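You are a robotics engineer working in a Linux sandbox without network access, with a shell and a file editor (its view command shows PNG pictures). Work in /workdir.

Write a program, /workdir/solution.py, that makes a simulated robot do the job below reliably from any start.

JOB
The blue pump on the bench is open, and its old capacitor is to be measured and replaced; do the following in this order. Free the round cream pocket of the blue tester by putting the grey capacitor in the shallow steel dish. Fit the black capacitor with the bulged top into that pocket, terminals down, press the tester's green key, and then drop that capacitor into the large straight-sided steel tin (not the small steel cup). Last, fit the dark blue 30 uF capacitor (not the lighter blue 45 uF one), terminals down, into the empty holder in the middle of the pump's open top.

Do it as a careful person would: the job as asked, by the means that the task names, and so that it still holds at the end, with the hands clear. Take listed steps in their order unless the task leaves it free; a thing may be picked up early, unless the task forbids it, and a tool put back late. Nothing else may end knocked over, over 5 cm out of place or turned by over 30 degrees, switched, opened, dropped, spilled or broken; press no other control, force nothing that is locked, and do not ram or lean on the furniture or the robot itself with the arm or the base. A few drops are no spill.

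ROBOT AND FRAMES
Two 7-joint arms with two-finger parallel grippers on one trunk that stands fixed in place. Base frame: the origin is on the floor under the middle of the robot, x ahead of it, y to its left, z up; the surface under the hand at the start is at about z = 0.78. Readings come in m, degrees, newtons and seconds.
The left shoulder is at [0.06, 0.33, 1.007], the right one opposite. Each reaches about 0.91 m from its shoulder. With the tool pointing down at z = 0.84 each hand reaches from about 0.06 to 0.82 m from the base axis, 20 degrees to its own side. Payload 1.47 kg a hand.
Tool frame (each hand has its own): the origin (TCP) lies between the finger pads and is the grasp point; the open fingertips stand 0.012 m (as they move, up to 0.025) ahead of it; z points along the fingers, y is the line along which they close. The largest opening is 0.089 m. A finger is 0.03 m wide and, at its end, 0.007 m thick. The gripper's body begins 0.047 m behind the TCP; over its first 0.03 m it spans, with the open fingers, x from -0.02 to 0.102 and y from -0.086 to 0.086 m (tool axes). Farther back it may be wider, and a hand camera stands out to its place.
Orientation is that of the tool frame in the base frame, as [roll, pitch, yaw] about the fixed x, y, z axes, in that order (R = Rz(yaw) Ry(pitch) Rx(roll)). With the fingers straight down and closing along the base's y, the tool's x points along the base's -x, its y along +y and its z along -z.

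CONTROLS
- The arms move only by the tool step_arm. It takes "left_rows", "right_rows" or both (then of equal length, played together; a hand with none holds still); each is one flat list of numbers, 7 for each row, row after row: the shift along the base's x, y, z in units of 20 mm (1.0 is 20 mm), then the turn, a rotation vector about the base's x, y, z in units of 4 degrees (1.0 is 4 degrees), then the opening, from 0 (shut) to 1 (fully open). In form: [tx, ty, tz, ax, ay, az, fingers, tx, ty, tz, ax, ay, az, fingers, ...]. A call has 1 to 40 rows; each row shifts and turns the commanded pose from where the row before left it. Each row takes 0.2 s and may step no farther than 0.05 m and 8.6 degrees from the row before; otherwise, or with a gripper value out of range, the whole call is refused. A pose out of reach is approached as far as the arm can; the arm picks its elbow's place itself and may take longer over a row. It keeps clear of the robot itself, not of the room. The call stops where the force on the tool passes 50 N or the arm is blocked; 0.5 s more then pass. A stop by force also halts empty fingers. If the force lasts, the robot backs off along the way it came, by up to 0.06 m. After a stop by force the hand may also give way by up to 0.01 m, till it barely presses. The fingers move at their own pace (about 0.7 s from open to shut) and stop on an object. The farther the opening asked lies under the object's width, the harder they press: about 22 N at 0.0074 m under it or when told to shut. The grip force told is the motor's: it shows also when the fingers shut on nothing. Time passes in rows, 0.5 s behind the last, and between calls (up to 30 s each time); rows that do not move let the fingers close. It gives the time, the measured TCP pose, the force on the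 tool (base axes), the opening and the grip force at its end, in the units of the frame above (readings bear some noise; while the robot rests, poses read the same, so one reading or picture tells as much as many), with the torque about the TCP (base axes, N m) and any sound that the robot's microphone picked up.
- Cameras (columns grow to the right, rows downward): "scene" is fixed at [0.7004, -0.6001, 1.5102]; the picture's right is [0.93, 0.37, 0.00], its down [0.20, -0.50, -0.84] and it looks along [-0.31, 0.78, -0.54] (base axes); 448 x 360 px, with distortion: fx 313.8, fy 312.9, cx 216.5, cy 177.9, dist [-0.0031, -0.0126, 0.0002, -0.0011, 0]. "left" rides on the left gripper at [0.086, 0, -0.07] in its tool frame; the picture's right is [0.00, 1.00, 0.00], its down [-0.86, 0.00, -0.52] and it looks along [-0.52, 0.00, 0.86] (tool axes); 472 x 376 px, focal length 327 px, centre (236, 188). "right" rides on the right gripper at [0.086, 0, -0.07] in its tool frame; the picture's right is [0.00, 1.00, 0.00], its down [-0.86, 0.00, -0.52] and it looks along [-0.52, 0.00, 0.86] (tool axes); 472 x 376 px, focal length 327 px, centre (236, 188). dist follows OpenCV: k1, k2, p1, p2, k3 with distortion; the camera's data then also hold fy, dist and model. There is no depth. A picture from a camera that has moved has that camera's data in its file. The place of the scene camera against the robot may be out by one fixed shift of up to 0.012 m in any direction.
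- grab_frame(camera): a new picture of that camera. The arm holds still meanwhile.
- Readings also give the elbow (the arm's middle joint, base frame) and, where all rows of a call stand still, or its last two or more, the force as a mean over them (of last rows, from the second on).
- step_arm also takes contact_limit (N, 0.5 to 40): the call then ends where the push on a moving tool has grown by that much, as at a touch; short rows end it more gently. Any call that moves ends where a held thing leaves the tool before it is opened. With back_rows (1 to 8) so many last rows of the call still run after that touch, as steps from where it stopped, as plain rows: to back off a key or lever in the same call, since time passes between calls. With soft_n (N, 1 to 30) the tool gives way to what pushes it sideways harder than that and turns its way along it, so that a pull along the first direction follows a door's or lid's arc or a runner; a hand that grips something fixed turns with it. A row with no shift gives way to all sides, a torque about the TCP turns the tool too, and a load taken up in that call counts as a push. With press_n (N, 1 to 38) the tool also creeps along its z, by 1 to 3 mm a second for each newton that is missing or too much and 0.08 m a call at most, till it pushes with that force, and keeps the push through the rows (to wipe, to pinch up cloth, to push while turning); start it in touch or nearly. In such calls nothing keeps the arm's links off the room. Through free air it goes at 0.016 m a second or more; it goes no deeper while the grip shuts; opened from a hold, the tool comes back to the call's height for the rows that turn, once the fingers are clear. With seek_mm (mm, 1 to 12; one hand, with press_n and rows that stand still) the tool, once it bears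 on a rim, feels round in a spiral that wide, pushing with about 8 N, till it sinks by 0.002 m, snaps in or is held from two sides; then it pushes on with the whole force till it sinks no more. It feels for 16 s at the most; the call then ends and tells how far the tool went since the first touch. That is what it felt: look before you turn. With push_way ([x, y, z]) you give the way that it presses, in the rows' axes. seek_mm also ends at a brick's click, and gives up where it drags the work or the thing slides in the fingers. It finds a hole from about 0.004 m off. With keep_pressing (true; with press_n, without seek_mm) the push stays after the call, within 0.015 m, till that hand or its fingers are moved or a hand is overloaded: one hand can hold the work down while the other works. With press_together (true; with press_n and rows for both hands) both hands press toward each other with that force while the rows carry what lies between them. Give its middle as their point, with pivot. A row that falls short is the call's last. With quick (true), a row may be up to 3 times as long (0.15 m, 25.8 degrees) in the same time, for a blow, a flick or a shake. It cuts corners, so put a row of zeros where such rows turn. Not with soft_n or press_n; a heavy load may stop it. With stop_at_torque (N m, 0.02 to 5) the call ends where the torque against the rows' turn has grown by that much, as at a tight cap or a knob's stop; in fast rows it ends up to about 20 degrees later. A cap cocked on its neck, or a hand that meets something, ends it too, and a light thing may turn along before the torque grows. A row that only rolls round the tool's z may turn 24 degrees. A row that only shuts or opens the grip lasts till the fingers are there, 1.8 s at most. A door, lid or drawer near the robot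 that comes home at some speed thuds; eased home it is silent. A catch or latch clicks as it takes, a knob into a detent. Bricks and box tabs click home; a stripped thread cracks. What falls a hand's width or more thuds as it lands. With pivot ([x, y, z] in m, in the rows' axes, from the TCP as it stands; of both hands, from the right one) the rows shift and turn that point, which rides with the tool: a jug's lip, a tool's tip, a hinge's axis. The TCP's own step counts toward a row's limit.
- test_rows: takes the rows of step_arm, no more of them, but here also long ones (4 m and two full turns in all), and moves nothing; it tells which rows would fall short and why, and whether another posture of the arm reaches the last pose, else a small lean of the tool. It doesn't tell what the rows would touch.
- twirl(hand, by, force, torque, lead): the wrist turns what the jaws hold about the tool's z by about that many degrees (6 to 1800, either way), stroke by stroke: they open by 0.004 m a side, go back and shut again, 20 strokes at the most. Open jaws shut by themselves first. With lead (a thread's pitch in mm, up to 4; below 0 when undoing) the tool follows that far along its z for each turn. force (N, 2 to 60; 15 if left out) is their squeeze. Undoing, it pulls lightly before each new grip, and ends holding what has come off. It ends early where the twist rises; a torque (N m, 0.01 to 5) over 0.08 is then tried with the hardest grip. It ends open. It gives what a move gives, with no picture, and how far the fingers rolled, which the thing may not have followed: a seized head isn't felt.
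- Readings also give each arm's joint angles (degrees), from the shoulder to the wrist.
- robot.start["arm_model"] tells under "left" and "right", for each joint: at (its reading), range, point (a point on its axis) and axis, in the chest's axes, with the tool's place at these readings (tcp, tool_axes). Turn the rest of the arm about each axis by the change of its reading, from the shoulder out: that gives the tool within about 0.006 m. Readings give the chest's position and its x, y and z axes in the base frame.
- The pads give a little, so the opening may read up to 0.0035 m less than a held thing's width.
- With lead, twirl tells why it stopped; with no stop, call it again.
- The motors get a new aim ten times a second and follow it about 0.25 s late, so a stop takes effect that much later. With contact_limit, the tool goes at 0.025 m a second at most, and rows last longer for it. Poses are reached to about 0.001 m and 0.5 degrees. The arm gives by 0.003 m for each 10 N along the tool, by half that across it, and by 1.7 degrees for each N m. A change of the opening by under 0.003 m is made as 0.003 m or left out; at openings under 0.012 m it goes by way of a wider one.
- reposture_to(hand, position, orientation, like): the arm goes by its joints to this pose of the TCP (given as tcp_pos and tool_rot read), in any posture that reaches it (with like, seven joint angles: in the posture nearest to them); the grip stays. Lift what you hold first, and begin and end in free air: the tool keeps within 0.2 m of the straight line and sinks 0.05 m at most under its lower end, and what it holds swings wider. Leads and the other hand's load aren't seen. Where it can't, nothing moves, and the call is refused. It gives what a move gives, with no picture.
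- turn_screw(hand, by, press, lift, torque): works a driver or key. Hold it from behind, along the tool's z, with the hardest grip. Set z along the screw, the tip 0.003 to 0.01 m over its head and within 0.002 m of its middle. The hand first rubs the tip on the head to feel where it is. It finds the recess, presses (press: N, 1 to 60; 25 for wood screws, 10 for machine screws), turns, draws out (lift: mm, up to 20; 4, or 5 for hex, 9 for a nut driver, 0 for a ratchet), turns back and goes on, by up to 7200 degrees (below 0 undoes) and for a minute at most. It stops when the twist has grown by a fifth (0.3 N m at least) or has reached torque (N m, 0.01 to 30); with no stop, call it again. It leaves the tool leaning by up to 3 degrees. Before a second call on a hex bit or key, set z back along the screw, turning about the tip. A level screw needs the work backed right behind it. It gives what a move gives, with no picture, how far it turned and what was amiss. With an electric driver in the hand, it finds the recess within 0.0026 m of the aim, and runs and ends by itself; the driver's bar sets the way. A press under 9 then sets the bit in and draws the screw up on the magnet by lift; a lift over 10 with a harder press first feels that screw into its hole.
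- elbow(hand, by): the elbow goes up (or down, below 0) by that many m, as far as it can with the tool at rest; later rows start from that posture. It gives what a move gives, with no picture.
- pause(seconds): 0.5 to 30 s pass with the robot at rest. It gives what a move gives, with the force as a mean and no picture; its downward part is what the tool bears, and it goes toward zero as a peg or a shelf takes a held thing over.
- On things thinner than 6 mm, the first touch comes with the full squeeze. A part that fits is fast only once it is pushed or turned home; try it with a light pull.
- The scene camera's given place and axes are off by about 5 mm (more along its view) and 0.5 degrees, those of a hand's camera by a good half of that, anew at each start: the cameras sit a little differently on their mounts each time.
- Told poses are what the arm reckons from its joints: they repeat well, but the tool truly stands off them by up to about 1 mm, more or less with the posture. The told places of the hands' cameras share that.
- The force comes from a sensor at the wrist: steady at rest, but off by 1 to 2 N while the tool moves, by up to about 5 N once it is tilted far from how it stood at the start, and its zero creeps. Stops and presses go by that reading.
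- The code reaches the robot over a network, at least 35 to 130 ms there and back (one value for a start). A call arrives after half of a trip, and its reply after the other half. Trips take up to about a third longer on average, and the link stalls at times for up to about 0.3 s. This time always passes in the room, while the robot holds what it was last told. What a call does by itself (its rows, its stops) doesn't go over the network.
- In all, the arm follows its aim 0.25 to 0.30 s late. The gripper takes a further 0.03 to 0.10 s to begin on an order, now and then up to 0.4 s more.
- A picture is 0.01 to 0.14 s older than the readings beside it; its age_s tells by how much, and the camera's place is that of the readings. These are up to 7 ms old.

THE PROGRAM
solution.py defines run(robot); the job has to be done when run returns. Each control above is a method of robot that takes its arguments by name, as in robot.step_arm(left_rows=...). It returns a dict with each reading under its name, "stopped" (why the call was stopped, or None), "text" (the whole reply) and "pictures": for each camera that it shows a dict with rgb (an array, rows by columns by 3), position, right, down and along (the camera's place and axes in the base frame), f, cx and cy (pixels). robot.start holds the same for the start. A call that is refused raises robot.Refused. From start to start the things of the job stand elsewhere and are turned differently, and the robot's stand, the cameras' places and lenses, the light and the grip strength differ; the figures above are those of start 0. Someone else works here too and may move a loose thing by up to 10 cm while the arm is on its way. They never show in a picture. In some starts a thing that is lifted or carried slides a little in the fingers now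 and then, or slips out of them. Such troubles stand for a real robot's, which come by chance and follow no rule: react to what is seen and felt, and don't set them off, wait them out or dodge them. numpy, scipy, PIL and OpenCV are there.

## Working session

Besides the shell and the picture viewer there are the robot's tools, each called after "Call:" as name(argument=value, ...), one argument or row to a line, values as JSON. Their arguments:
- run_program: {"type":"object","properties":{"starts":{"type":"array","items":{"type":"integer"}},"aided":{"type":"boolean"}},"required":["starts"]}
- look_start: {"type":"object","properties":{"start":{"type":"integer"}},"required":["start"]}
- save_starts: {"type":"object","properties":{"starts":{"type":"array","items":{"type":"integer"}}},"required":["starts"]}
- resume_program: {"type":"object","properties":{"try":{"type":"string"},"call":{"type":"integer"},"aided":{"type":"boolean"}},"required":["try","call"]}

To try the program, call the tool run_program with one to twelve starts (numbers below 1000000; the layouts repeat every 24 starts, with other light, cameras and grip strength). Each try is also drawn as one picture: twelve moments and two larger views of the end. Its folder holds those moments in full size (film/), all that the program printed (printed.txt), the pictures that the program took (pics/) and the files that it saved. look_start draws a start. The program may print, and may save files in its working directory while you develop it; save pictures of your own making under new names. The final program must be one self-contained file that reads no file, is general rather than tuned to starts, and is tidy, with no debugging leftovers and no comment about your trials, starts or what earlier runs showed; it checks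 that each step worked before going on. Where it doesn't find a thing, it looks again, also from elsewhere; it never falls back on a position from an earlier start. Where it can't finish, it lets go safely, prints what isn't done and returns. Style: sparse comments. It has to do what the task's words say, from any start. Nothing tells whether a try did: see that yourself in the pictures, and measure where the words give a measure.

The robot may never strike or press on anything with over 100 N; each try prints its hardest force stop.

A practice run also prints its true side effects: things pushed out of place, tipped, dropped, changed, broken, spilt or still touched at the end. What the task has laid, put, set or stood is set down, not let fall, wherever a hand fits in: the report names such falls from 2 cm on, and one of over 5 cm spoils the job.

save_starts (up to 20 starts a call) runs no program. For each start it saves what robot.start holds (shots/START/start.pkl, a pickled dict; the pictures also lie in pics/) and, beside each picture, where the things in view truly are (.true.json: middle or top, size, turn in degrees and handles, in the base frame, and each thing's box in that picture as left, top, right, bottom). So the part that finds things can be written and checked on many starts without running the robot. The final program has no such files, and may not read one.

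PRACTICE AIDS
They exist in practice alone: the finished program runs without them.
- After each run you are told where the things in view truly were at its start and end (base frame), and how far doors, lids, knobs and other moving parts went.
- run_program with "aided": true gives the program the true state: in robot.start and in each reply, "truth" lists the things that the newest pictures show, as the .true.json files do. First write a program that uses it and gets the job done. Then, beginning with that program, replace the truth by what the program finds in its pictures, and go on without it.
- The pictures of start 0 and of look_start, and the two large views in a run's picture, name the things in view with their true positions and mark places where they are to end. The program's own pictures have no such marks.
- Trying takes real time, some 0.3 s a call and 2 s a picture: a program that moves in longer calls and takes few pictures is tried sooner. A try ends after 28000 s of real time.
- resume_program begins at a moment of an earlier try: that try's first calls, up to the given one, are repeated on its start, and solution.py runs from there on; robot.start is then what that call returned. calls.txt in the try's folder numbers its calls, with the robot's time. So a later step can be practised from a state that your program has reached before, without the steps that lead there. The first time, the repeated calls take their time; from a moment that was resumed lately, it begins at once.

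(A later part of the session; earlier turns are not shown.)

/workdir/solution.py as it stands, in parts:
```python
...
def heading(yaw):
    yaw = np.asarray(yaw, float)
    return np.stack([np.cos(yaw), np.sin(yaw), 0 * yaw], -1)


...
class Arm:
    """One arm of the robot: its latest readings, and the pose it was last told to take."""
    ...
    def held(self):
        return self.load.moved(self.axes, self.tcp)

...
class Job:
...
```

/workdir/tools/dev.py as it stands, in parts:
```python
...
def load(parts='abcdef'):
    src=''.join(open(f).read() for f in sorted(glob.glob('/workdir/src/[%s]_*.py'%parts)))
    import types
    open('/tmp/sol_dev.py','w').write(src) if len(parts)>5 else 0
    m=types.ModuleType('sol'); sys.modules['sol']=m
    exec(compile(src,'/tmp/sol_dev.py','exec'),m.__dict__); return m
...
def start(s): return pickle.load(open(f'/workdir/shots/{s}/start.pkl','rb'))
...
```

```bash
cd /workdir && cat src/d_arm.py src/e_plan.py
```

```text
# --------------------------------------------------------------------- arms

class Arm:
    """One arm of the robot: its latest readings, and the pose it was last told to take."""

    def __init__(self, robot, hand, bench):
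        self.robot, self.hand, self.bench = robot, hand, bench
        self.model = Kinematics(robot.start, hand)
        self.camera = Camera()
        self.load = None  # the held capacitor, in the tool frame
        self.asked = 1.0
        self.note(robot.start)
        self.aim, self.aim_axes = self.tcp, self.axes

    @property
    def held(self):
        return self.load.moved(self.axes, self.tcp)

    def note(self, reply):
        self.tcp = np.array(reply[self.hand + "_tcp_pos"])
        self.axes = Rotation.from_euler("xyz", reply[self.hand + "_tool_rot"], degrees=True).as_matrix()
        self.q = np.radians(reply[self.hand + "_joint angles"])
        self.force = np.array(reply[self.hand + "_wrist_force"])
        self.opening = reply[self.hand + "_opening"]
        self.heard = str(reply.get("heard", ""))

    def order(self, control, tcp, axes, may_stop=False, **arguments):
        """Give one order, make sure that the load is still there, and tell whether the order was cut short."""
        reply = control(**arguments)
        self.note(reply)
        stopped = reply["stopped"]
        self.aim, self.aim_axes = (self.tcp, self.axes) if stopped or "press_n" in arguments else (tcp, axes)
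        if self.load and (self.opening < 0.038 or "left the" in str(stopped)):
            self.note(self.robot.pause(seconds=2))
            if self.opening < 0.03:
                name, self.load = self.load.name, None
                self.bench.lose(name, self.tcp)
                raise Retry(f"the {name} capacitor slipped out of the fingers")
        if stopped and not may_stop:
            raise Retry(f"a move was cut short: {stopped}")
        return bool(stopped)

    def swing(self, q, splits=3):
        """Move by the joints; a move that is refused is made in halves, and at last in a straight line."""
        (tcp,), (axes,), _, _ = self.model.forward(q[None])
        turn = Rotation.from_matrix(axes).as_euler("xyz", degrees=True)
        try:
            self.order(self.robot.reposture_to, tcp, axes, hand=self.hand, position=tcp.tolist(),
                       orientation=turn.tolist(), like=np.degrees(q).tolist())
        except self.robot.Refused:
            if splits:
                self.swing((self.q + q) / 2, splits - 1)
                self.swing(q, splits - 1)
            else:
                self.move(tcp, axes)

    def move(self, tcp, axes=None, opening=None, pace=0.02, rows=2, may_stop=False, **options):
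        """Move in a straight line, by at most pace metres a row."""
        if opening is not None:
            self.asked = min(opening / FULL_OPENING, 1.0)
        axes = self.aim_axes if axes is None else axes
        shift = tcp - self.aim
        turn = Rotation.from_matrix(axes @ self.aim_axes.T).as_rotvec(degrees=True)
        rows = int(np.clip(max(np.linalg.norm(shift) / pace, np.linalg.norm(turn) / 5) + 1, rows, 40))
        row = [float(v) for v in (*(shift / 0.02 / rows), *(turn / 4 / rows), self.asked)]
        return self.order(self.robot.step_arm, tcp, axes, may_stop or bool(options),
                          **{self.hand + "_rows": row * rows}, **options)

    def grip(self, opening):
        self.move(self.aim, opening=opening)

    def look(self, picture=None):
        """Take a picture; it also tells how a held capacitor sits in the fingers now."""
        picture = picture or self.robot.grab_frame(camera=self.hand)["pictures"][self.hand]
        if self.opening > FULL_OPENING - 0.001 and len(self.camera.fingers) < 4:
            self.camera.calibrate(picture)
        view = View(picture, self.camera, self.tcp, self.axes)
        if self.load:
            load, support = fit_load(view, self.load)
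            if support > 0.35:
                self.load = load
            ends = np.vstack([circle(CAP_RADIUS + 0.001, z)[0] for z in (0, 0.084)])
            view.cover(self.held.foot + ends @ self.held.axes.T)
        view.cover_fingers(self.opening)
        return view


# ----------------------------------------------------------------- planning

GRASP_OPENING, NARROW_OPENING = 0.066, 0.049
LEVEL_VIEW = np.radians(31)  # the tilt at which the hand's camera looks straight down
TILTS = np.radians([31, 20, 10, 0, 40, 48, 55, 62, 70])
YAWS = np.radians(np.arange(-180, 180, 15))
NUDGE = 0.04  # the length of a stroke; it rolls a capacitor half as far


@dataclass
class Stance:
    """The tool's axes at one place, and the TCP's stops there from the lowest on."""
    axes: np.ndarray
    stops: list
    cost: float = 0.0
    opening: float = GRASP_OPENING


@dataclass
class Plan:
    """Which arm takes a capacitor, how it is to sit in the fingers, and where it goes; with no load, a nudge."""
    arm: Arm
    load: Capacitor
    stance: Stance
    target: str = None


def angle_between(axes, other):
    return np.arccos(np.clip((np.trace(axes.T @ other) - 1) / 2, -1, 1))


def load_for(name, tilt, height, depth=np.inf):
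    """A capacitor in the tool frame, the TCP that high over its terminals, the fingers at most that far past its axis."""
    axis = np.array([np.sin(tilt), 0, -np.cos(tilt)])
    short = max(finger_tip(2 * CAP_RADIUS) * abs(axis[0]) + 0.015 * abs(axis[2]) - depth, 0)
    return Capacitor(name, short * np.sign(tilt) * np.array([-axis[2], 0, axis[0]]) - height * axis, axis)


def grip_height(load):
    return -load.foot @ load.axis


def grip_tilt(load):
    return np.arctan2(load.axis[0], -load.axis[2])


def can_stand(load):
    return -61 < np.degrees(grip_tilt(load)) < 82


def resting_tilt(load):
    """The tool's tilt that stands the load upright or, failing that, lays it level."""
    tilt = grip_tilt(load)
    return tilt if can_stand(load) else tilt - np.copysign(np.pi / 2, tilt)


def lowest_tip(tilt):
    return np.array([-0.014 * np.sign(tilt), 0, finger_tip(0)])


def way_out(point, way):
    """Stops from a point on along a rising way, the last of them over everything loose."""
    far = max((CARRY_Z + 0.05 - point[2]) / way[2], 0.08)
    return [point + length * way for length in (0, 0.025, 0.06, (0.06 + far) / 2, far)]


class Planner:
    """Chooses arms and stances that are in reach and clear of everything known."""

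    def __init__(self, bench, arms):
        self.bench, self.arms = bench, arms
        self.active = arms[0]
        self.homes = []  # places where things were seen to stand on the bench

    def other(self, arm):
        return self.arms[arm is self.arms[0]]

    def rest_posture(self, arm):
        yaw = np.sign(arm.model.shoulder[1]) * np.radians(50)
        spot = at_height(arm.model.shoulder + 0.26 * heading(yaw), 1.3)
        return arm.model.solve(spot, tool_axes(yaw, np.radians(20)))[0][0]

    def obstacles(self, arm, without=(), floor=BENCH_Z, resting=True):
        found = self.bench.obstacles(without, floor)
        if "holder" not in self.bench.places:  # the pump may stand anywhere
            found.tube(arm.model.shoulder, 2.0, 1.13, 0.2)
        other = self.other(arm)
        other.model.add_to(found, self.rest_posture(other) if resting else other.q)
        return found

    def best(self, arm, stances, obstacles, load=None):
        """The cheapest of the stances, or None if the arm can take none of them."""
        if not stances:
            return None
        stops, axes = np.array([stance.stops for stance in stances]), np.array([stance.axes for stance in stances])
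        centres, radii, _ = hand_balls(stops, axes[:, None], stances[0].opening, load)
        free = (obstacles.distance(centres) > radii).all((1, 2))
        if not free.all():
            return self.best(arm, [stance for stance, keep in zip(stances, free) if keep], obstacles, load)
        count, each = stops.shape[:2]
        q, reached = arm.model.solve(stops.reshape(-1, 3), np.repeat(axes, each, 0))
        close, far = (room.reshape(count, each).min(1)
                      for room in arm.model.clearance(q, obstacles, stances[0].opening, load))
        q = q.reshape(count, each, 7)
        slack = np.minimum(q - arm.model.limits[:, 0], arm.model.limits[:, 1] - q).min((1, 2))
        cost = (80 * np.maximum(0.035 - far, 0) + 60 * np.maximum(0.012 - close, 0) + 6 * np.maximum(0.3 - slack, 0)
                + 0.5 * np.abs(q[:, :, 4]).max(1) + 0.3 * np.abs(q[:, 0, 6]) + 0.3 * (arm is not self.active))
        fits = (reached.reshape(count, each).all(1) & (np.ptp(q, axis=1).max(1) < 1.2)
                & (close > 0) & (far > 0.006) & (slack > 0.04))
        for stance, more in zip(stances, cost):
            stance.cost += more
        return min((stance for stance, fit in zip(stances, fits) if fit), key=lambda stance: stance.cost, default=None)

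    def view_stance(self, arm, point, distance, like=None):
        """A stance that aims the camera at a point, with the tool turned as nearly like the given axes as can be."""
        bearing = arm.model.bearing(point)
        like = tool_axes(bearing, LEVEL_VIEW) if like is None else like
        yaws = (np.arctan2(like[0, 1], -like[1, 1]), bearing, bearing - 0.8, bearing + 0.8)
        in_the_way = self.bench.obstacles(CAP_LENGTH, 0)
        stances = []
        for axes in [like] + [tool_axes(yaw, tilt) for yaw in yaws for tilt in TILTS]:
            back = -axes @ CAMERA_AXES[2]
            hidden = in_the_way.distance(point + np.arange(0.08, distance, 0.02)[:, None] * back).min() < 0.01
            stances += [Stance(axes, [point + more * distance * back - axes @ CAMERA_PLACE],
                               3 * (angle_between(axes, like) + abs(np.log(more)) + hidden), FULL_OPENING)
                        for more in (1, 0.8, 1.3, 1.7)]
        return self.best(arm, stances, self.obstacles(arm, floor=CARRY_Z - 0.02), arm.load)

    def pick_stance(self, arm, cap, load, like=None):
        obstacles = self.obstacles(arm, [cap.name])
        yaws = YAWS if cap.upright else np.append(YAWS, YAWS + np.radians(7.5))
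        for opening in (GRASP_OPENING, NARROW_OPENING):
            stances = []
            for axes in cap.axes @ tool_axes(yaws, grip_tilt(load)):
                grasp, roll = cap.foot - axes @ load.foot, axes[2, 1]
                if abs(roll) < 0.6 and axes[2, 2] < -0.3:
                    cost = 2 * abs(roll) + (0 if like is None else angle_between(axes, like))
                    stances.append(Stance(axes, way_out(grasp, unit(UP - roll * axes[:, 1])), cost, opening))
                    if not cap.upright:
                        stances.append(Stance(axes, way_out(grasp, -axes[:, 2]), cost + 1, opening))
            stance = self.best(arm, stances, obstacles)
            if stance:
                stance.cost += opening == NARROW_OPENING
                return stance
        return None

    def put_stance(self, arm, load, target, like=None):
        """Its stops: where the fingers let go, half way up, over the target, and where it can be seen from."""
        shape, place, tilt = ROUNDS[target], self.bench.places[target], resting_tilt(load)
        held, eye = load.moved(tool_axes(0, tilt), 0), tool_axes(0, tilt) @ CAMERA_PLACE
        low = max(shape.floor, shape.rim + 0.018 + held.underside[2]) if target == "tin" else shape.floor
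        over = max(shape.rim + 0.035, CARRY_Z + 0.01)
        back = 0
        if target != "spot":
            sight = held.point(np.array([0, 0.085])) + (CAP_RADIUS, 0, 0) - eye
            shadow = eye[0] + sight[:, 0] * (eye[2] - held.underside[2] + over - shape.rim) / -sight[:, 2]
            back = np.clip(shadow.max() - held.underside[0] + 0.037, 0, 0.12)
        stances = []
        for yaw in arm.model.bearing(place) + YAWS:
            axes = tool_axes(yaw, tilt)
            stops = [at_height(place, z) - load.moved(axes, 0).underside for z in (low, (low + over) / 2, over)]
            stances.append(Stance(axes, stops + [stops[-1] - back * heading(yaw)],
                                  0 if like is None else 0.3 * angle_between(axes, like)))
        return self.best(arm, stances, self.obstacles(arm, [load.name]))

    def key_stance(self, arm):
        stances = []
        for tilt in TILTS:
            for axes in tool_axes(arm.model.bearing(self.bench.places["key"]) + YAWS, tilt):
                touch = at_height(self.bench.places["key"], KEY_TOP) - axes @ lowest_tip(tilt)
                stances.append(Stance(axes, [touch + h * UP for h in (-KEY_TRAVEL, 0.02, 0.06)], abs(tilt - 0.3), 0))
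        return self.best(arm, stances, self.obstacles(arm))

    def nudge_stance(self, arm, cap, way):
        """Shut fingers drawn over the top of a lying capacitor; its stops: the stroke's end, its start, the way out."""
        stances = []
        for tilt in np.radians([0, 25, 45, 60, 72, -25, -45]):
            for axes in tool_axes(arm.model.bearing(cap.middle) + YAWS, tilt):
                for height in (0.042, 0.022, 0.062):
                    start = cap.point(height) + CAP_RADIUS * UP - 0.008 * way - axes @ lowest_tip(tilt)
                    for out in (UP, -axes[:, 2]):
                        stops = [start + NUDGE * way, start] + way_out(start + 0.012 * UP, out)
                        stances.append(Stance(axes, stops, abs(tilt) + 30 * abs(height - 0.042) - out[2] + 1, 0))
        return self.best(arm, stances, self.obstacles(arm, [cap.name]))

    def nudge(self, cap):
        """A stroke that rolls or drags a lying capacitor toward more room."""
        obstacles = self.bench.obstacles([cap.name], cap.underside[2] - 1)
        along = unit(at_height(cap.axis, 0))
        options = []
        for way, worth in ((np.cross(along, UP), 1), (np.cross(UP, along), 1), (along, 0.5), (-along, 0.5)):
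            path = cap.point(np.array([0.018, 0.04, 0.065])) + np.arange(0, 0.085, 0.01)[:, None, None] * way
            blocked = np.cumsum(obstacles.distance(path[1:]).min(1) < CAP_RADIUS - 0.004) > 0
            room = np.mean([obstacles.distance(path + z * UP).mean(1) for z in (0, 0.06, 0.12)], 0)
            options.append((worth * np.where(blocked, 0, room[1:] - room[0]).max(), way))
        for gain, way in sorted(options, key=lambda option: -option[0]):
            plans = [Plan(arm, None, self.nudge_stance(arm, cap, way)) for arm in self.arms if gain > 0]
            if any(plan.stance for plan in plans):
                return min(plans, key=lambda plan: plan.stance.cost if plan.stance else np.inf)
        return None

    def grips(self, cap, loads):
        """Plans for those of the loads, each given with its own cost, that an arm can take."""
        plans = []
        for arm in self.arms:
            for load, cost in loads:
                stance = self.pick_stance(arm, cap, load)
                if stance:
                    stance.cost += cost
                    plans.append(Plan(arm, load, stance))
        return plans

    def upright_grips(self, cap, target):
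        """Grips as deep as the sockets on the way allow."""
        height = 0.077 if target == "holder" or cap.foot[2] > 1 else 0.068
        return self.grips(cap, [(load_for(cap.name, tilt, height), 1.5 * abs(tilt - LEVEL_VIEW)) for tilt in TILTS])

    def fallen_grips(self, cap, depth):
        tilts = np.radians([-134, -112, -90, -70, -52, -42, -25, 0, 25, 45, 55, 64, 74, 90, 112, 134])
        loads = [load_for(cap.name, tilt, height, depth) for tilt in tilts for height in (0.075, 0.064, 0.043, 0.022, 0.011)]
        return self.grips(cap, [(load, 25 * abs(grip_height(load) - 0.05) + 3 * (not can_stand(load))) for load in loads])

    def cheapest(self, plans, target):
        best, least = None, np.inf
        for plan in sorted(plans, key=lambda plan: plan.stance.cost):
            put = plan.stance.cost < least and self.put_stance(plan.arm, plan.load, target)
            if put and plan.stance.cost + put.cost < least:
                best, least = Plan(plan.arm, plan.load, plan.stance, target), plan.stance.cost + put.cost
        return best

    def free_spots(self, name, near):
        """Roomy places on the part of the bench where things were seen to stand."""
        hull = cv2.convexHull(np.float32(self.homes))
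        low, high = np.min(self.homes, 0), np.max(self.homes, 0)
        spots = np.array([(x, y, 0.8) for x in np.arange(low[0], high[0], 0.015) for y in np.arange(low[1], high[1], 0.015)
                          if cv2.pointPolygonTest(hull, (float(x), float(y)), False) > 0])
        obstacles = self.bench.obstacles([name], 0)
        room = np.minimum(obstacles.distance(spots), obstacles.distance(spots + 0.15 * UP))
        worth = np.minimum(room, 0.09) - 0.1 * np.linalg.norm(spots[:, :2] - near[:2], axis=1)
        worth[room < 0.045] = -np.inf
        for _ in range(10):
            if np.isfinite(worth.max()):
                spot = spots[worth.argmax()]
                worth[np.linalg.norm(spots - spot, axis=1) < 0.045] = -np.inf
                yield spot[:2]

    def by_a_spot(self, plans, name, near, target=None):
        """The best of the grips that can set the capacitor down at a free spot, from which the target is in reach."""
        for spot in self.free_spots(name, near) if plans else ():
            self.bench.places["spot"] = spot
            plan = self.cheapest(plans, "spot")
            standing = Capacitor(name, at_height(spot, BENCH_Z), UP)
            if plan and (target is None or self.cheapest(self.upright_grips(standing, target), target)):
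                return plan
        return None

    def spot_for(self, arm, target=None):
        return self.by_a_spot([Plan(arm, arm.load, Stance(arm.axes, []))], arm.load.name, arm.tcp, target)

    def plan(self, cap, target):
        """Straight to the target if possible; else to stand it up, to lay it in the open, or at least to nudge it."""
        if cap.upright:
            plans = self.upright_grips(cap, target)
            plan = self.cheapest(plans, target) or self.by_a_spot(plans, cap.name, cap.foot, target)
            if plan:
                return plan
        for depth in (0.015, 0.009):
            plans = self.fallen_grips(cap, depth)
            standing = [plan for plan in plans if can_stand(plan.load)]
            direct = [plan for plan in (standing if target in SOCKETS else plans) if resting_tilt(plan.load) > -0.01]
            plan = (self.cheapest(direct, target) or self.by_a_spot(standing, cap.name, cap.foot, target)
                    or self.by_a_spot(plans, cap.name, cap.foot))
            if plan:
                return plan
        return None if cap.upright else self.nudge(cap)
```

```bash
cd /workdir && cat src/f_job.py; cat tools/logger.py tools/fall_plan.py
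```

```text
# ------------------------------------------------------------------ the job

ATTEMPTS = 20
LOOSE_GRIP = 0.097  # held this far from its terminals, a capacitor dangles by its upper edge


class Job:
    def __init__(self, robot):
        self.robot = robot
        self.bench = Bench()
        self.arms = [Arm(robot, hand, self.bench) for hand in ("left", "right")]
        self.planner = Planner(self.bench, self.arms)

    # ---- getting about

    def lift_clear(self, arm, obstacles):
        centres, radii, close = hand_balls(arm.tcp, arm.axes, arm.opening, arm.load)
        heights = np.arange(0, 0.2, 0.01)
        room = (obstacles.distance(centres[:close] + heights[:, None, None] * UP) - radii[:close]).min(1)
        if room[0] < 0.01 < room.max():
            arm.move(arm.aim + heights[np.argmax(room > min(0.025, room.max() - 0.001))] * UP, pace=0.015)

    def travel(self, arm, goal):
        """Take the arm to a posture, over everything loose and round everything tall."""
        obstacles = self.planner.obstacles(arm, floor=CARRY_Z - 0.02, resting=False)
        self.lift_clear(arm, obstacles)
        stops = arm.model.route(arm.q, goal, obstacles, arm.opening, arm.load)
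        if stops is None:
            rest = self.planner.rest_posture(arm)
            legs = [arm.model.route(a, b, obstacles, arm.opening, arm.load) for a, b in ((arm.q, rest), (rest, goal))]
            if None in legs:
                raise Retry("there is no clear way")
            stops = legs[0] + legs[1]
        for stop in stops:
            start = arm.q
            count = int(np.abs(stop - start).max() / np.radians(75)) + 1
            for i in range(1, count + 1):
                arm.swing(start + (stop - start) * i / count)

    def rest(self, arm):
        goal = self.planner.rest_posture(arm)
        if np.abs(arm.q - goal).max() > 0.3:
            self.travel(arm, goal)

    def take(self, arm, stance):
        """Go to the last stop of a stance, with the other arm out of the way."""
        if stance is None:
            raise Retry("the place is out of reach")
        self.rest(self.planner.other(arm))
        self.planner.active = arm
        self.travel(arm, arm.model.solve(stance.stops[-1], stance.axes)[0][0])

    # ---- finding things

    def look_at(self, point, distance, like=None, arms=None):
        arms = arms or [arm for arm in self.arms if arm.load] or self.arms
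        options = [(self.planner.view_stance(arm, point, distance, like), arm) for arm in arms]
        stance, arm = min(options, key=lambda option: option[0].cost if option[0] else np.inf)
        self.take(arm, stance)
        if not arm.load and arm.asked < 1:
            arm.grip(FULL_OPENING)
        return arm.look()

    def tour(self, near, z, wide=False):
        """Views of a place and of its surroundings, or of all that is in reach."""
        spots = [near, *(near + 0.2 * heading(np.radians([180, 60, -60, 120, -120, 0]))[:, :2])]
        if wide:
            spots += list(0.55 * heading(np.radians([0, 35, -35, 70, -70]))[:, :2])
        for spot in spots:
            try:
                yield self.look_at(at_height(spot, z), 0.42 if z < 1 else 0.3), spot
            except Retry as why:
                print(f"no view from here: {why}")

    def find_round(self, name, near, reach, views=()):
        place = search_round(views, name, near, reach) if views else None
        if place is None:
            for view, spot in self.tour(near, CIRCLES[name][0][1], wide=True):
                place = search_round([view], name, *((near, reach) if name == "pocket" else (spot, 0.3)))
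                if place is not None:
                    break
            else:
                raise GiveUp(f"the {name} cannot be found")
        self.bench.places[name] = place

    def candidates(self, views, name, near, reach, colour_needed, **options):
        """The distinct poses that the pictures bear out and that lie outside all other things."""
        obstacles, found = self.bench.obstacles([name]), []
        for cap, support, colour in search_capacitor(views, name, near, reach, **options):
            if (support > 0.45 and colour > colour_needed and obstacles.distance(cap.middle) > 0.009
                    and all(np.linalg.norm(cap.middle[:2] - other.middle[:2]) > 0.03 for other in found)):
                found.append(cap)
        return found

    def find_capacitor(self, name):
        """Look for a capacitor that may stand or lie anywhere, and confirm it from two sides."""
        for view, spot in self.tour(self.bench.lost[name], 0.8):
            self.refresh(view, but=name)
            for guess in self.candidates([view], name, spot, 0.24, 0.25, levels=LEVELS, fallen=True)[:3]:
                try:
                    close = self.look_at(guess.middle, 0.25)
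                    levels = [level for level in LEVELS if abs(level - guess.underside[2]) < 0.08]
                    for cap in self.candidates([close], name, guess.middle, 0.05, 0.25, levels=levels, fallen=True)[:1]:
                        arm = self.planner.active
                        aside = tool_axes(arm.model.bearing(cap.middle), 0.1 if arm.axes[2, 2] > -0.92 else 1.0)
                        views = [close, self.look_at(cap.middle, 0.24, aside, [arm])]
                        cap = bright_end_first(close, cap) if cap.axis[2] < 0.5 else cap
                        cap, support, colour = fit_capacitor(views, cap)
                        if support > 0.45 and colour > 0.4:
                            return self.bench.note(cap)
                except Retry as why:
                    print(f"no closer view: {why}")
        raise GiveUp(f"the {name} capacitor cannot be found")

    def track(self, view, name):
        """Note where the picture shows a round thing, at or near its known place; tell whether it does."""
        place, support = fit_round([view], name, self.bench.places[name])
        if support < 0.46:
            place = search_round([view], name, self.bench.places[name], 0.13)
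        if place is not None:
            self.bench.places[name] = place
        return place is not None

    def follow(self, view, cap, needed=0.42):
        """The capacitor as the picture shows it, at or near its known place; or None."""
        seen, support, colour = fit_capacitor([view], cap)
        if support > needed and colour > 0.15:
            return self.bench.note(seen)
        moved = self.candidates([view], cap.name, cap.foot, 0.13, 0.42) if cap.upright else None
        return self.bench.note(moved[0]) if moved else None

    def refresh(self, view, but=None):
        """Keep up with the loose things in a picture, which may have been moved."""
        def in_view(place):
            return np.abs(view.project(at_height(place, 0.82)) - view.centre).max() < 300

        for name in ("dish", "tin"):
            if name in self.bench.places and in_view(self.bench.places[name]):
                self.track(view, name)
        for cap in list(self.bench.capacitors.values()):
            if cap.name != but and in_view(cap.middle):
                self.follow(view, cap, 0.55)

    def confirm(self, view, cap, tolerance):
        seen = self.follow(view, cap)
        if seen is None:
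            self.bench.lose(cap.name, cap.middle)
            raise Retry(f"the {cap.name} capacitor is not where it was")
        if np.linalg.norm(seen.middle - cap.middle) > tolerance:
            raise Retry(f"the {cap.name} capacitor has moved")
        return seen

    def black_in_tin(self, view):
        mouth = np.vstack([circle(0.001 * r, ROUNDS["tin"].rim, r)[0] for r in range(3, 54, 5)])
        pixels = view.project(mouth + at_height(self.bench.places["tin"], 0))
        return np.mean(view.sample(view.colour("black") * view.open, pixels)) > 0.07

    def survey(self):
        bench = self.bench
        views = [arm.look(self.robot.start["pictures"][arm.hand]) for arm in self.arms]
        self.find_round("key", np.array([0.45, 0.0]), 0.8, views)
        self.find_round("pocket", bench.places["key"], KEY_TO_POCKET + 0.012, views)
        self.find_round("holder", bench.beside_pocket((-0.05, 0.3)), 0.3, views)
        middle = bench.beside_pocket((-0.2, 0.05))
        for name in ("dish", "tin"):
            self.find_round(name, middle, 0.45, views)
        bench.note(Capacitor("grey", at_height(bench.places["pocket"], ROUNDS["pocket"].floor), UP))
        for name in ("black", "blue"):
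            bench.lose(name, middle)
            found = self.candidates(views, name, middle, 0.45, 0.45)
            cap = bench.note(found[0]) if found else self.find_capacitor(name)
            self.planner.homes.append(cap.middle[:2])
        self.planner.homes += list(bench.places.values())

    # ---- handling

    def pick(self, plan):
        arm, load, stance = plan.arm, plan.load, plan.stance
        cap = self.bench.capacitors[load.name]
        if cap.upright:
            view = self.look_at(cap.point(0.06), 0.28, stance.axes, [arm])
            self.refresh(view, but=cap.name)
            cap = self.confirm(view, cap, 0.02)
            stance = self.planner.pick_stance(arm, cap, load, stance.axes)
        self.take(arm, stance)
        view = arm.look()
        seen = self.confirm(view, cap, 0.008) if cap.upright or view.shows(cap) else cap
        axes = Rotation.from_rotvec(np.cross(cap.axis, seen.axis)).as_matrix() @ stance.axes
        stops = stance.stops - stance.stops[0] + seen.foot - axes @ load.foot
        arm.move(stops[2], axes, stance.opening)
        if arm.move(stops[0], contact_limit=6) and np.linalg.norm(arm.tcp - stops[0]) > 0.004:
            self.bench.lose(cap.name, cap.middle)
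            arm.move(stops[-1])
            raise Retry(f"the fingers met something beside the {cap.name} capacitor")
        there, support, _ = fit_capacitor([arm.look()], seen)
        if cap.upright and support > 0.45 and np.linalg.norm(there.middle - seen.middle) > 0.006:
            self.bench.note(there)
            raise Retry(f"the {cap.name} capacitor has moved")
        arm.grip(0)
        self.bench.lose(cap.name, cap.middle)
        if not 0.037 < arm.opening < 0.044:
            arm.grip(stance.opening)
            arm.move(stops[-1])
            raise Retry(f"the grasp missed the {cap.name} capacitor")
        arm.load = load
        arm.look()
        arm.move(stops[-1], pace=0.012)

    def nudge(self, plan, cap):
        arm, (end, start, near, *_, away) = plan.arm, plan.stance.stops
        self.rest(self.planner.other(arm))
        arm.grip(0)
        self.take(arm, plan.stance)
        self.bench.lose(cap.name, cap.middle)
        if not arm.move(near, plan.stance.axes, contact_limit=4) and arm.move(start - 0.01 * UP, contact_limit=2):
            arm.move(arm.aim + end - start, pace=0.002, press_n=4, push_way=[0, 0, -1])
        arm.move(arm.tcp + 0.012 * UP)
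        arm.move(away + end - start, contact_limit=6)

    def lower(self, arm, target, axes, z, **options):
        """Bring the load's underside to a height over the middle of the target."""
        return arm.move(at_height(self.bench.places[target], z) - arm.load.moved(axes, 0).underside, axes, **options)

    def put(self, arm, target):
        """Set the load down in the target, and tell where it is then."""
        name, shape = arm.load.name, ROUNDS[target]
        stance = self.planner.put_stance(arm, arm.load, target, arm.axes)
        if stance is None:
            raise Regrip(f"the {target} is out of reach with this grip")
        self.take(arm, stance)
        view, planned = arm.look(), self.bench.places[target]
        if target != "spot" and not self.track(view, target):
            self.find_round(target, planned, 0.15)
            raise Retry(f"the {target} was not where it had been")
        if np.linalg.norm(self.bench.places[target] - planned) > 0.02:
            raise Retry(f"the {target} has moved")

        def upright():
            return tool_axes(np.arctan2(stance.axes[0, 1], -stance.axes[1, 1]), resting_tilt(arm.load))

        self.lower(arm, target, upright(), max(arm.held.underside[2], shape.rim + 0.03))
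        self.lower(arm, target, upright(), shape.rim + 0.012, contact_limit=5)
        view, planned = arm.look(), self.bench.places[target]
        if target in ("dish", "tin") and self.track(view, target):
            if np.linalg.norm(self.bench.places[target] - planned) > 0.012:
                raise Retry(f"the {target} has moved")
        if target in SOCKETS and grip_height(arm.load) > LOOSE_GRIP:
            raise Regrip(f"the {name} capacitor has slid too far in the fingers")
        if arm.held.underside[2] > shape.rim + 0.003:
            self.lower(arm, target, upright(), shape.rim + 0.005, contact_limit=5)
        if target == "tin":
            deep_enough = shape.rim - 0.003
            arm.move(at_height(arm.aim, stance.stops[0][2]), contact_limit=5)
        else:
            deep_enough = shape.floor + 0.012
            arm.move(arm.aim + (shape.floor - 0.02 - arm.held.underside[2]) * UP, contact_limit=5)
        if arm.held.underside[2] > deep_enough:
            arm.look()
        if arm.held.underside[2] > deep_enough and target in SOCKETS:
            arm.move(arm.aim, press_n=8, seek_mm=7, push_way=[0, 0, -1])
            arm.look()
        if arm.held.underside[2] > deep_enough:
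            raise Regrip(f"the {name} capacitor does not go down into the {target}")
        cap, arm.load = arm.held, None
        cap = self.bench.note(cap.moved(np.eye(3), (shape.floor - cap.underside[2]) * UP))
        arm.grip(GRASP_OPENING)
        arm.move(at_height(arm.aim, stance.stops[2][2] + 0.01))
        return cap

    def transfer(self, name, target):
        """Bring a capacitor into a round thing and see that it is there, starting over after each mishap."""
        goal, set_down = target, False
        for _ in range(ATTEMPTS):
            try:
                if not self.planner.active.load:
                    cap = self.bench.capacitors.get(name) or self.find_capacitor(name)
                    inside = self.bench.holds(target, cap)
                    if inside and (set_down or target == "tin"):
                        return
                    plan = self.planner.plan(cap, target)
                    if plan is None and inside:
                        return
                    if plan is None:
                        raise GiveUp(f"the {name} capacitor cannot be grasped where it is")
                    goal, set_down = plan.target, False
                    if plan.load is None:
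                        self.nudge(plan, cap)
                        continue
                    self.pick(plan)
                arm = self.planner.active
                cap = self.put(arm, goal)
                set_down = goal == target
                view = arm.look()
                self.refresh(view, but=name)
                if goal == "tin" and self.black_in_tin(view):
                    return self.bench.lose(name, cap.middle)
                self.confirm(view, cap, 0.1)
            except Retry as why:
                print(why)
                if isinstance(why, Regrip) and self.planner.spot_for(self.planner.active, target):
                    goal = "spot"
        raise GiveUp(f"the {name} capacitor does not get into the {target}")

    def press_key(self):
        options = [(self.planner.key_stance(arm), arm) for arm in self.arms]
        stance, arm = min(options, key=lambda option: option[0].cost if option[0] else np.inf)
        if stance is None:
            raise GiveUp("the key is out of reach")
        if not self.track(self.look_at(at_height(self.bench.places["key"], KEY_TOP), 0.22, stance.axes, [arm]), "key"):
            self.find_round("key", self.bench.places["key"], 0.15)
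        stance = self.planner.key_stance(arm)
        arm.grip(0)
        self.take(arm, stance)
        down, near, above = stance.stops
        arm.move(near - 0.01 * UP, stance.axes)
        free = arm.force
        if not arm.move(down - 0.004 * UP, contact_limit=3):
            raise Retry("the fingers missed the key")
        heard = []
        while len(heard) < 16 and "click" not in "".join(heard[:-2]) and np.linalg.norm(arm.aim - arm.tcp) < 0.036:
            push = arm.force - free
            aside = 0.0004 * (push + 0.45 * push[2] * arm.axes[:, 2])  # keeps the fingers from skidding
            blocked = push[2] > 38 or arm.move(arm.aim + at_height(aside, -0.003), may_stop=True)
            heard.append(arm.heard)
            if blocked:
                break
        if "click" not in "".join(heard):
            arm.move(arm.aim, rows=8, press_n=38, push_way=[0, 0, -1])
            heard.append(arm.heard)
        arm.move(above)
        if "click" not in "".join(heard):
            raise Retry("the key did not click")

    def test(self):
        for _ in range(3):
            try:
                return self.press_key()
            except Retry as why:
                print(why)
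        raise GiveUp("the key cannot be pressed")

    def let_go(self):
        """Set down whatever is still held, and take the hands away."""
        arm = self.planner.active
        for _ in range(3):
            try:
                if arm.load and self.planner.spot_for(arm):
                    self.put(arm, "spot")
                if arm.load:
                    arm.move(at_height(arm.aim, BENCH_Z), contact_limit=5)
                    arm.load = None
                    arm.grip(GRASP_OPENING)
                return self.rest(arm)
            except Retry as why:
                print(why)

    def work(self):
        steps = [("find the things on the bench", self.survey),
                 ("put the grey capacitor in the dish", lambda: self.transfer("grey", "dish")),
                 ("fit the black capacitor into the tester", lambda: self.transfer("black", "pocket")),
                 ("press the green key", self.test),
                 ("drop the black capacitor into the tin", lambda: self.transfer("black", "tin")),
                 ("fit the dark blue capacitor into the pump", lambda: self.transfer("blue", "holder"))]
        try:
            while steps:
                steps[0][1]()
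                steps.pop(0)
        except GiveUp as why:
            print(f"Giving up: {why}.")
        self.let_go()
        print("Not done: " + "; ".join(words for words, _ in steps) + "." if steps else "The job is done.")


def run(robot):
    Job(robot).work()


import pickle, sys
_f=open('trace.txt','w')
def tr(*a): print(*a,file=_f,flush=True)
class Logged:
    def __init__(s,robot):
        s.r=robot; s.start=robot.start; s.Refused=robot.Refused; s.log=[('start',{},robot.start,[])]; s.n=0
    def __getattr__(s,name):
        f=getattr(s.r,name)
        def call(**kw):
            fr=sys._getframe(1); st=[]
            while fr and len(st)<7:
                if fr.f_code.co_name in('run','_run'): break
                st.append(fr.f_code.co_name); fr=fr.f_back
            s.n+=1
            try: r=f(**kw)
            except s.Refused as e:
                tr(s.n,name,'REFUSED',e); print(s.n,name,'REFUSED',e); raise
            s.log.append((name,kw,r,st))
            h=kw.get('hand') or kw.get('camera') or ('left' if 'left_rows' in kw else 'right')
            if h+'_tcp_pos' in r:
                extra={k:v for k,v in r.items() if not k.startswith(('left','right','chest')) and k not in('stopped','time_s','text','pictures','truth')}
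                tr(s.n,r['time_s'],'/'.join(st[2::-1]),h[0],r[h+'_tcp_pos'],r[h+'_tool_rot'],'F',r[h+'_wrist_force'],'o',r[h+'_opening'],r[h+'_grip_force'],('CONTACT' if 'as much as was asked' in str(r['stopped']) else r['stopped']) or '',{k:v for k,v in extra.items() if not k.startswith('stopped')} or '')
            else: tr(s.n,name,'/'.join(st[2::-1]),h,'#%d'%(len(s.log)-1))
            return r
        return call
_run=run
def run(robot):
    L=Logged(robot)
    try: _run(L)
    except Exception:
        import traceback; traceback.print_exc(file=sys.stdout)
    finally: pickle.dump(L.log,open('log.pkl','wb'))
import sys; sys.path.insert(0,'tools')
from plan_test import *
rng=np.random.default_rng(int(sys.argv[1])); N=int(sys.argv[2]); stats={}; bad=[]
import pickle
for k in range(N):
    s=rng.integers(24); J,P=setup(s); B=J.bench
    name,target,src=[('grey','dish','pocket'),('black','pocket','black'),('black','tin','pocket'),('blue','holder','blue')][rng.integers(4)]
    if name!='grey': B.capacitors['grey']=S.Capacitor('grey',S.at_height(P['dish'],.7935),S.UP)
    if name=='blue': del B.capacitors['black']
    ob=B.obstacles([name],0)
    while 1:
        o=P[src]+(P[target]-P[src])*rng.uniform(0,1)*(rng.random()<.5)
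        yaw=rng.uniform(0,6.28); ax=S.heading(yaw); mid=S.at_height(o+rng.normal(size=2)*.04,.8)
        pts=lambda m:m+np.array([-.025,0,.025])[:,None]*ax
        if ob.distance(pts(mid)).min()<.0205: continue
        w=np.cross(ax,S.UP)
        for _ in range(int(rng.exponential(.04)/.002)):
            if ob.distance(pts(mid+.002*w)).min()<.0205: break
            mid=mid+.002*w
        break
    cap=S.Capacitor(name,mid-ax*S.CAP_LENGTH[name]/2,ax); c0=cap; seq=[]; t=time.time()
    for step in range(7):
        B.capacitors[name]=cap; p=J.planner.plan(cap,target)
        if p is None: seq.append('NONE'); break
        if p.load is None:
            w=(p.stance.stops[0]-p.stance.stops[1]); al=abs(w@cap.axis)>.02
            seq.append('drag' if al else 'roll'); cap=cap.moved(np.eye(3),w*(1 if al else .5)); continue
        if p.target==target: seq.append('direct' if S.can_stand(p.load) else 'direct-lying'); break
        put=J.planner.put_stance(p.arm,p.load,'spot'); cap=p.load.moved(put.axes,put.stops[0]).settled(); seq.append('stand' if cap.upright else 'lay')
    key=' '.join(seq); stats[key]=stats.get(key,0)+1
    if seq[-1][:6]!='direct' or len(seq)>3:
        print(s,name,target,((mid[:2]-P['pocket'])@B.axes().T).round(3),round(np.degrees(yaw)),key,round(time.time()-t),flush=True); bad.append((s,name,target,c0.foot,c0.axis))
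print(stats)
pickle.dump(bad,open(f'v/bad{sys.argv[1]}.pkl','wb'))
```

```bash
cd /workdir && cat src/[a-f]_*.py tools/logger.py > solution.py && cat tools/dev.py tools/plan_test.py tools/drop_dev.py tools/tr.py tools/showf.py; (OMP_NUM_THREADS=1 OPENBLAS_NUM_THREADS=1 timeout 500 python tools/fall_plan.py 1 30 > v/fp1.txt 2>&1 &  OMP_NUM_THREADS=1 OPENBLAS_NUM_THREADS=1 timeout 500 python tools/fall_plan.py 2 30 > v/fp2.txt 2>&1; wait); cat v/fp1.txt v/fp2.txt
```

```text
import sys,pickle,json,glob,numpy as np
np.set_printoptions(precision=4,suppress=True,linewidth=160)
def load(parts='abcdef'):
    src=''.join(open(f).read() for f in sorted(glob.glob('/workdir/src/[%s]_*.py'%parts)))
    import types
    open('/tmp/sol_dev.py','w').write(src) if len(parts)>5 else 0
    m=types.ModuleType('sol'); sys.modules['sol']=m
    exec(compile(src,'/tmp/sol_dev.py','exec'),m.__dict__); return m
NAMES={'grey':'grey used capacitor','black':'bulged capacitor','blue':'new dark blue thirty microfarad capacitor','dish':'nut dish','tin':'scrap tin','pocket':'pocket of the capacitor tester','key':'green test key','holder':'blue pump capacitor holder'}
def start(s): return pickle.load(open(f'/workdir/shots/{s}/start.pkl','rb'))
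def truth(s):
    T={}
    for c in ['scene','right','left']:
        for t in json.load(open(f'/workdir/shots/{s}/pics/000_{c}.true.json'))['things']: T[t['name']]=t
    P={k:np.array((T[n].get('centre') or T[n]['top'])[:2]) for k,n in NAMES.items() if n in T}
    v=(P['pocket']-P['key']); v/=np.linalg.norm(v); a=np.round(np.arctan2(v[1],v[0])/(np.pi/4))*np.pi/4; v=np.array([np.cos(a),np.sin(a)]); u=np.array([v[1],-v[0]])
    P['holder']=P['pocket']-0.1*u+0.325*v
    return P
import os; os.environ['OMP_NUM_THREADS']=os.environ['OPENBLAS_NUM_THREADS']='1'
import sys,time; sys.path.insert(0,'tools')
from dev import *
S=load('abcdef')
class Fake:
    class Refused(Exception): pass
    def __init__(s,st): s.start=st
def setup(s):
    st=start(s); P=truth(s)
    J=S.Job(Fake(st))
    for n in ('dish','tin','pocket','key','holder'): J.bench.places[n]=P[n]
    for n in S.CAP_LENGTH: J.bench.capacitors[n]=S.Capacitor(n,S.at_height(P[n],.801 if n=='grey' else .78),S.UP)
    J.planner.homes=list(P.values())
    return J,P
def say(J,p):
    if p is None: return 'NONE'
    put=J.planner.put_stance(p.arm,p.load,p.target)
    return f"{p.arm.hand[0]} t{np.degrees(np.arctan2(p.load.axis[0],-p.load.axis[2])):3.0f} {p.stance.cost:.1f}+{put.cost:.1f}"+(' SPOT' if p.target=='spot' else '')+(' narrow' if p.stance.opening<.06 else '')
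if __name__=='__main__':
  for s in range(int(sys.argv[1]),24,2):
    J,P=setup(s); out=[]; t=time.time()
    for n,tg in (('grey','dish'),('black','pocket'),('black','tin'),('blue','holder')):
        p=J.planner.plan(J.bench.capacitors[n],tg); out.append(say(J,p))
        if p: J.planner.active=p.arm
        J.bench.capacitors[n]=S.Capacitor(n,S.at_height(P[tg],S.ROUNDS[tg].floor),S.UP)
        if tg=='pocket': out.append('key '+str([round(k.cost,1) if k else None for k in map(J.planner.key_stance,J.arms)]))
    print(s,' | '.join(out).replace('np.float64',''),round(time.time()-t,1),flush=True)

def _work(self):
    self.eyes.survey()
    rng=np.random.default_rng(int(abs(self.arms[0].tcp[0])*1e4))
    def survey():
      for arm in self.arms:
        middle = (self.bench.places["pocket"] + self.bench.places["tin"]) / 2
        self.use(arm)
        self.look_at(arm, at_height(middle, 0.8), Stance(0, arm.model.bearing(middle), LEVEL_VIEW), 0.58)
    survey()
    for name,target in (("grey","dish"),("black","pocket"),("blue","holder")):
      try:
        arm,stance=self.plan_transfer(self.bench.capacitors[name],target)
        self.pick(arm,name,stance)
        tilt=stance.tilt
        st,=self.put_stances(arm,name,target,[tilt])
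        goal=self.put_passes(target,st)[-1]
        if name=="blue":
            arm.move(at_height(arm.aim,arm.aim[2]+rng.uniform(.05,.2)))
            way=unit(at_height(goal-arm.aim,0))*.03
        else: way=(goal-arm.aim)*rng.uniform(.3,.8)
        n=max(int(np.linalg.norm(way)/.03),2)
        row=[float(v) for v in way/n/.02]+[0,0,0]
        arm.note(self.robot.step_arm(**{arm.hand+"_rows":(row+[0])*(n-1)+(row+[.7])*2})); arm.aim=arm.tcp; arm.load=None
        arm.grip(FULL_OPENING); self.robot.pause(seconds=3)
        self.eyes.look(arm); self.eyes.take(self.robot.grab_frame(camera="scene"))
        t=self.eyes.T[NAMES[name]]; print(name,np.round(arm.tcp,3),t['centre'],t['tilt'])
        c=np.array(t['centre'])
        for d,dy,tl in ((.4,0,LEVEL_VIEW),(.24,0,LEVEL_VIEW),(.24,.7,.1),(.24,-.7,.9)):
            self.look_at(arm,c,Stance(0,arm.model.bearing(c)+dy,tl),d)
      except Retry as e: print(name,e); arm.load=None
    survey()
    self.rest(self.active); self.robot.grab_frame(camera="scene")
Job.work=_work
import sys,re
d=sys.argv[1]; a,b=int(sys.argv[2]),int(sys.argv[3])
for l in open(d+'/trace.txt'):
    n=int(l.split()[0])
    if a<=n<=b:
        l=l.replace('/move/order','').replace('/swing/order','').replace('grab_frame ','PIC ').replace(', ',',').replace('/look_at/look','')
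        l=re.sub(r"\{'stops so far': \d+\}",'',l)
        print(l.rstrip()[:170])
import sys; sys.path.insert(0,'tools')
from logs import *; from mont import mont; import cv2
path=sys.argv[1]; ids=list(map(int,sys.argv[3:]))
F={ (f['i'],f['cam']):f for f in frames(path+'/log.pkl')}
ims=[]
for i in ids:
    for (j,c),f in F.items():
        if j==i and c!='scene':
            im=np.ascontiguousarray(f['pic']['rgb']).copy(); cv2.putText(im,str(i),(5,20),0,.7,(255,0,0),2); ims.append(im)
while len(ims)%3: ims.append(0*ims[0])
cv2.imwrite(sys.argv[2],np.vstack([np.hstack(ims[i:i+3]) for i in range(0,len(ims),3)])[...,::-1])
20 blue holder [-0.163  0.177] 3 lay lay stand direct 27
{'drag roll direct': 1, 'direct': 15, 'stand direct': 4, 'direct-lying': 4, 'lay lay stand direct': 1, 'lay stand direct': 3, 'roll direct-lying': 1, 'roll direct': 1}
5 blue holder [-0.177  0.251] 156 NONE 20
{'lay direct': 2, 'direct': 15, 'direct-lying': 7, 'lay lay direct': 2, 'lay stand direct': 1, 'NONE': 1, 'stand direct': 2}
```

```bash
cd /workdir && cat > tools/inject.py <<'EOF'

_order=Arm.order
_state={'rng':None,'done':set(),'n':0}
def _inj(self,control,tcp,axes,may_stop=False,**kw):
    if _state['rng'] is None:
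        _state['rng']=np.random.default_rng(int(abs(self.robot.start['left_tcp_pos'][0])*1e4)+int(self.robot.start['pictures']['left']['rgb'].sum()))
        _state['who']=_state['rng'].choice(['grey','black','black2','blue'],2,replace=False)
    rng=_state['rng']
    if self.load:
        key=self.load.name+('2' if self.load.name=='black' and _state.get('key') else '')
        if key in _state['who'] and key not in _state['done'] and self.held.foot[2]>.84 and (rng.random()<.5 or 'contact_limit' in kw) and self.held.foot[2]<1.05:
            _state['done'].add(key)
            w=heading(rng.uniform(0,6.28))*rng.uniform(.3,.9)
            row=[float(v) for v in w]+[0,0,0]; back=[-v for v in row]
            self.robot.step_arm(**{self.hand+'_rows':(row+[.6])*3+(back+[0])*3+[0]*7})
            print('INJECTED',key,self.held.foot.round(3))
    return _order(self,control,tcp,axes,may_stop,**kw)
Arm.order=_inj
_test=Job.test
def _t(self):
    _test(self); _state['key']=1
Job.test=_t
EOF
cat src/[a-f]_*.py tools/inject.py tools/logger.py > solution.py
```

```text
(no output)
```

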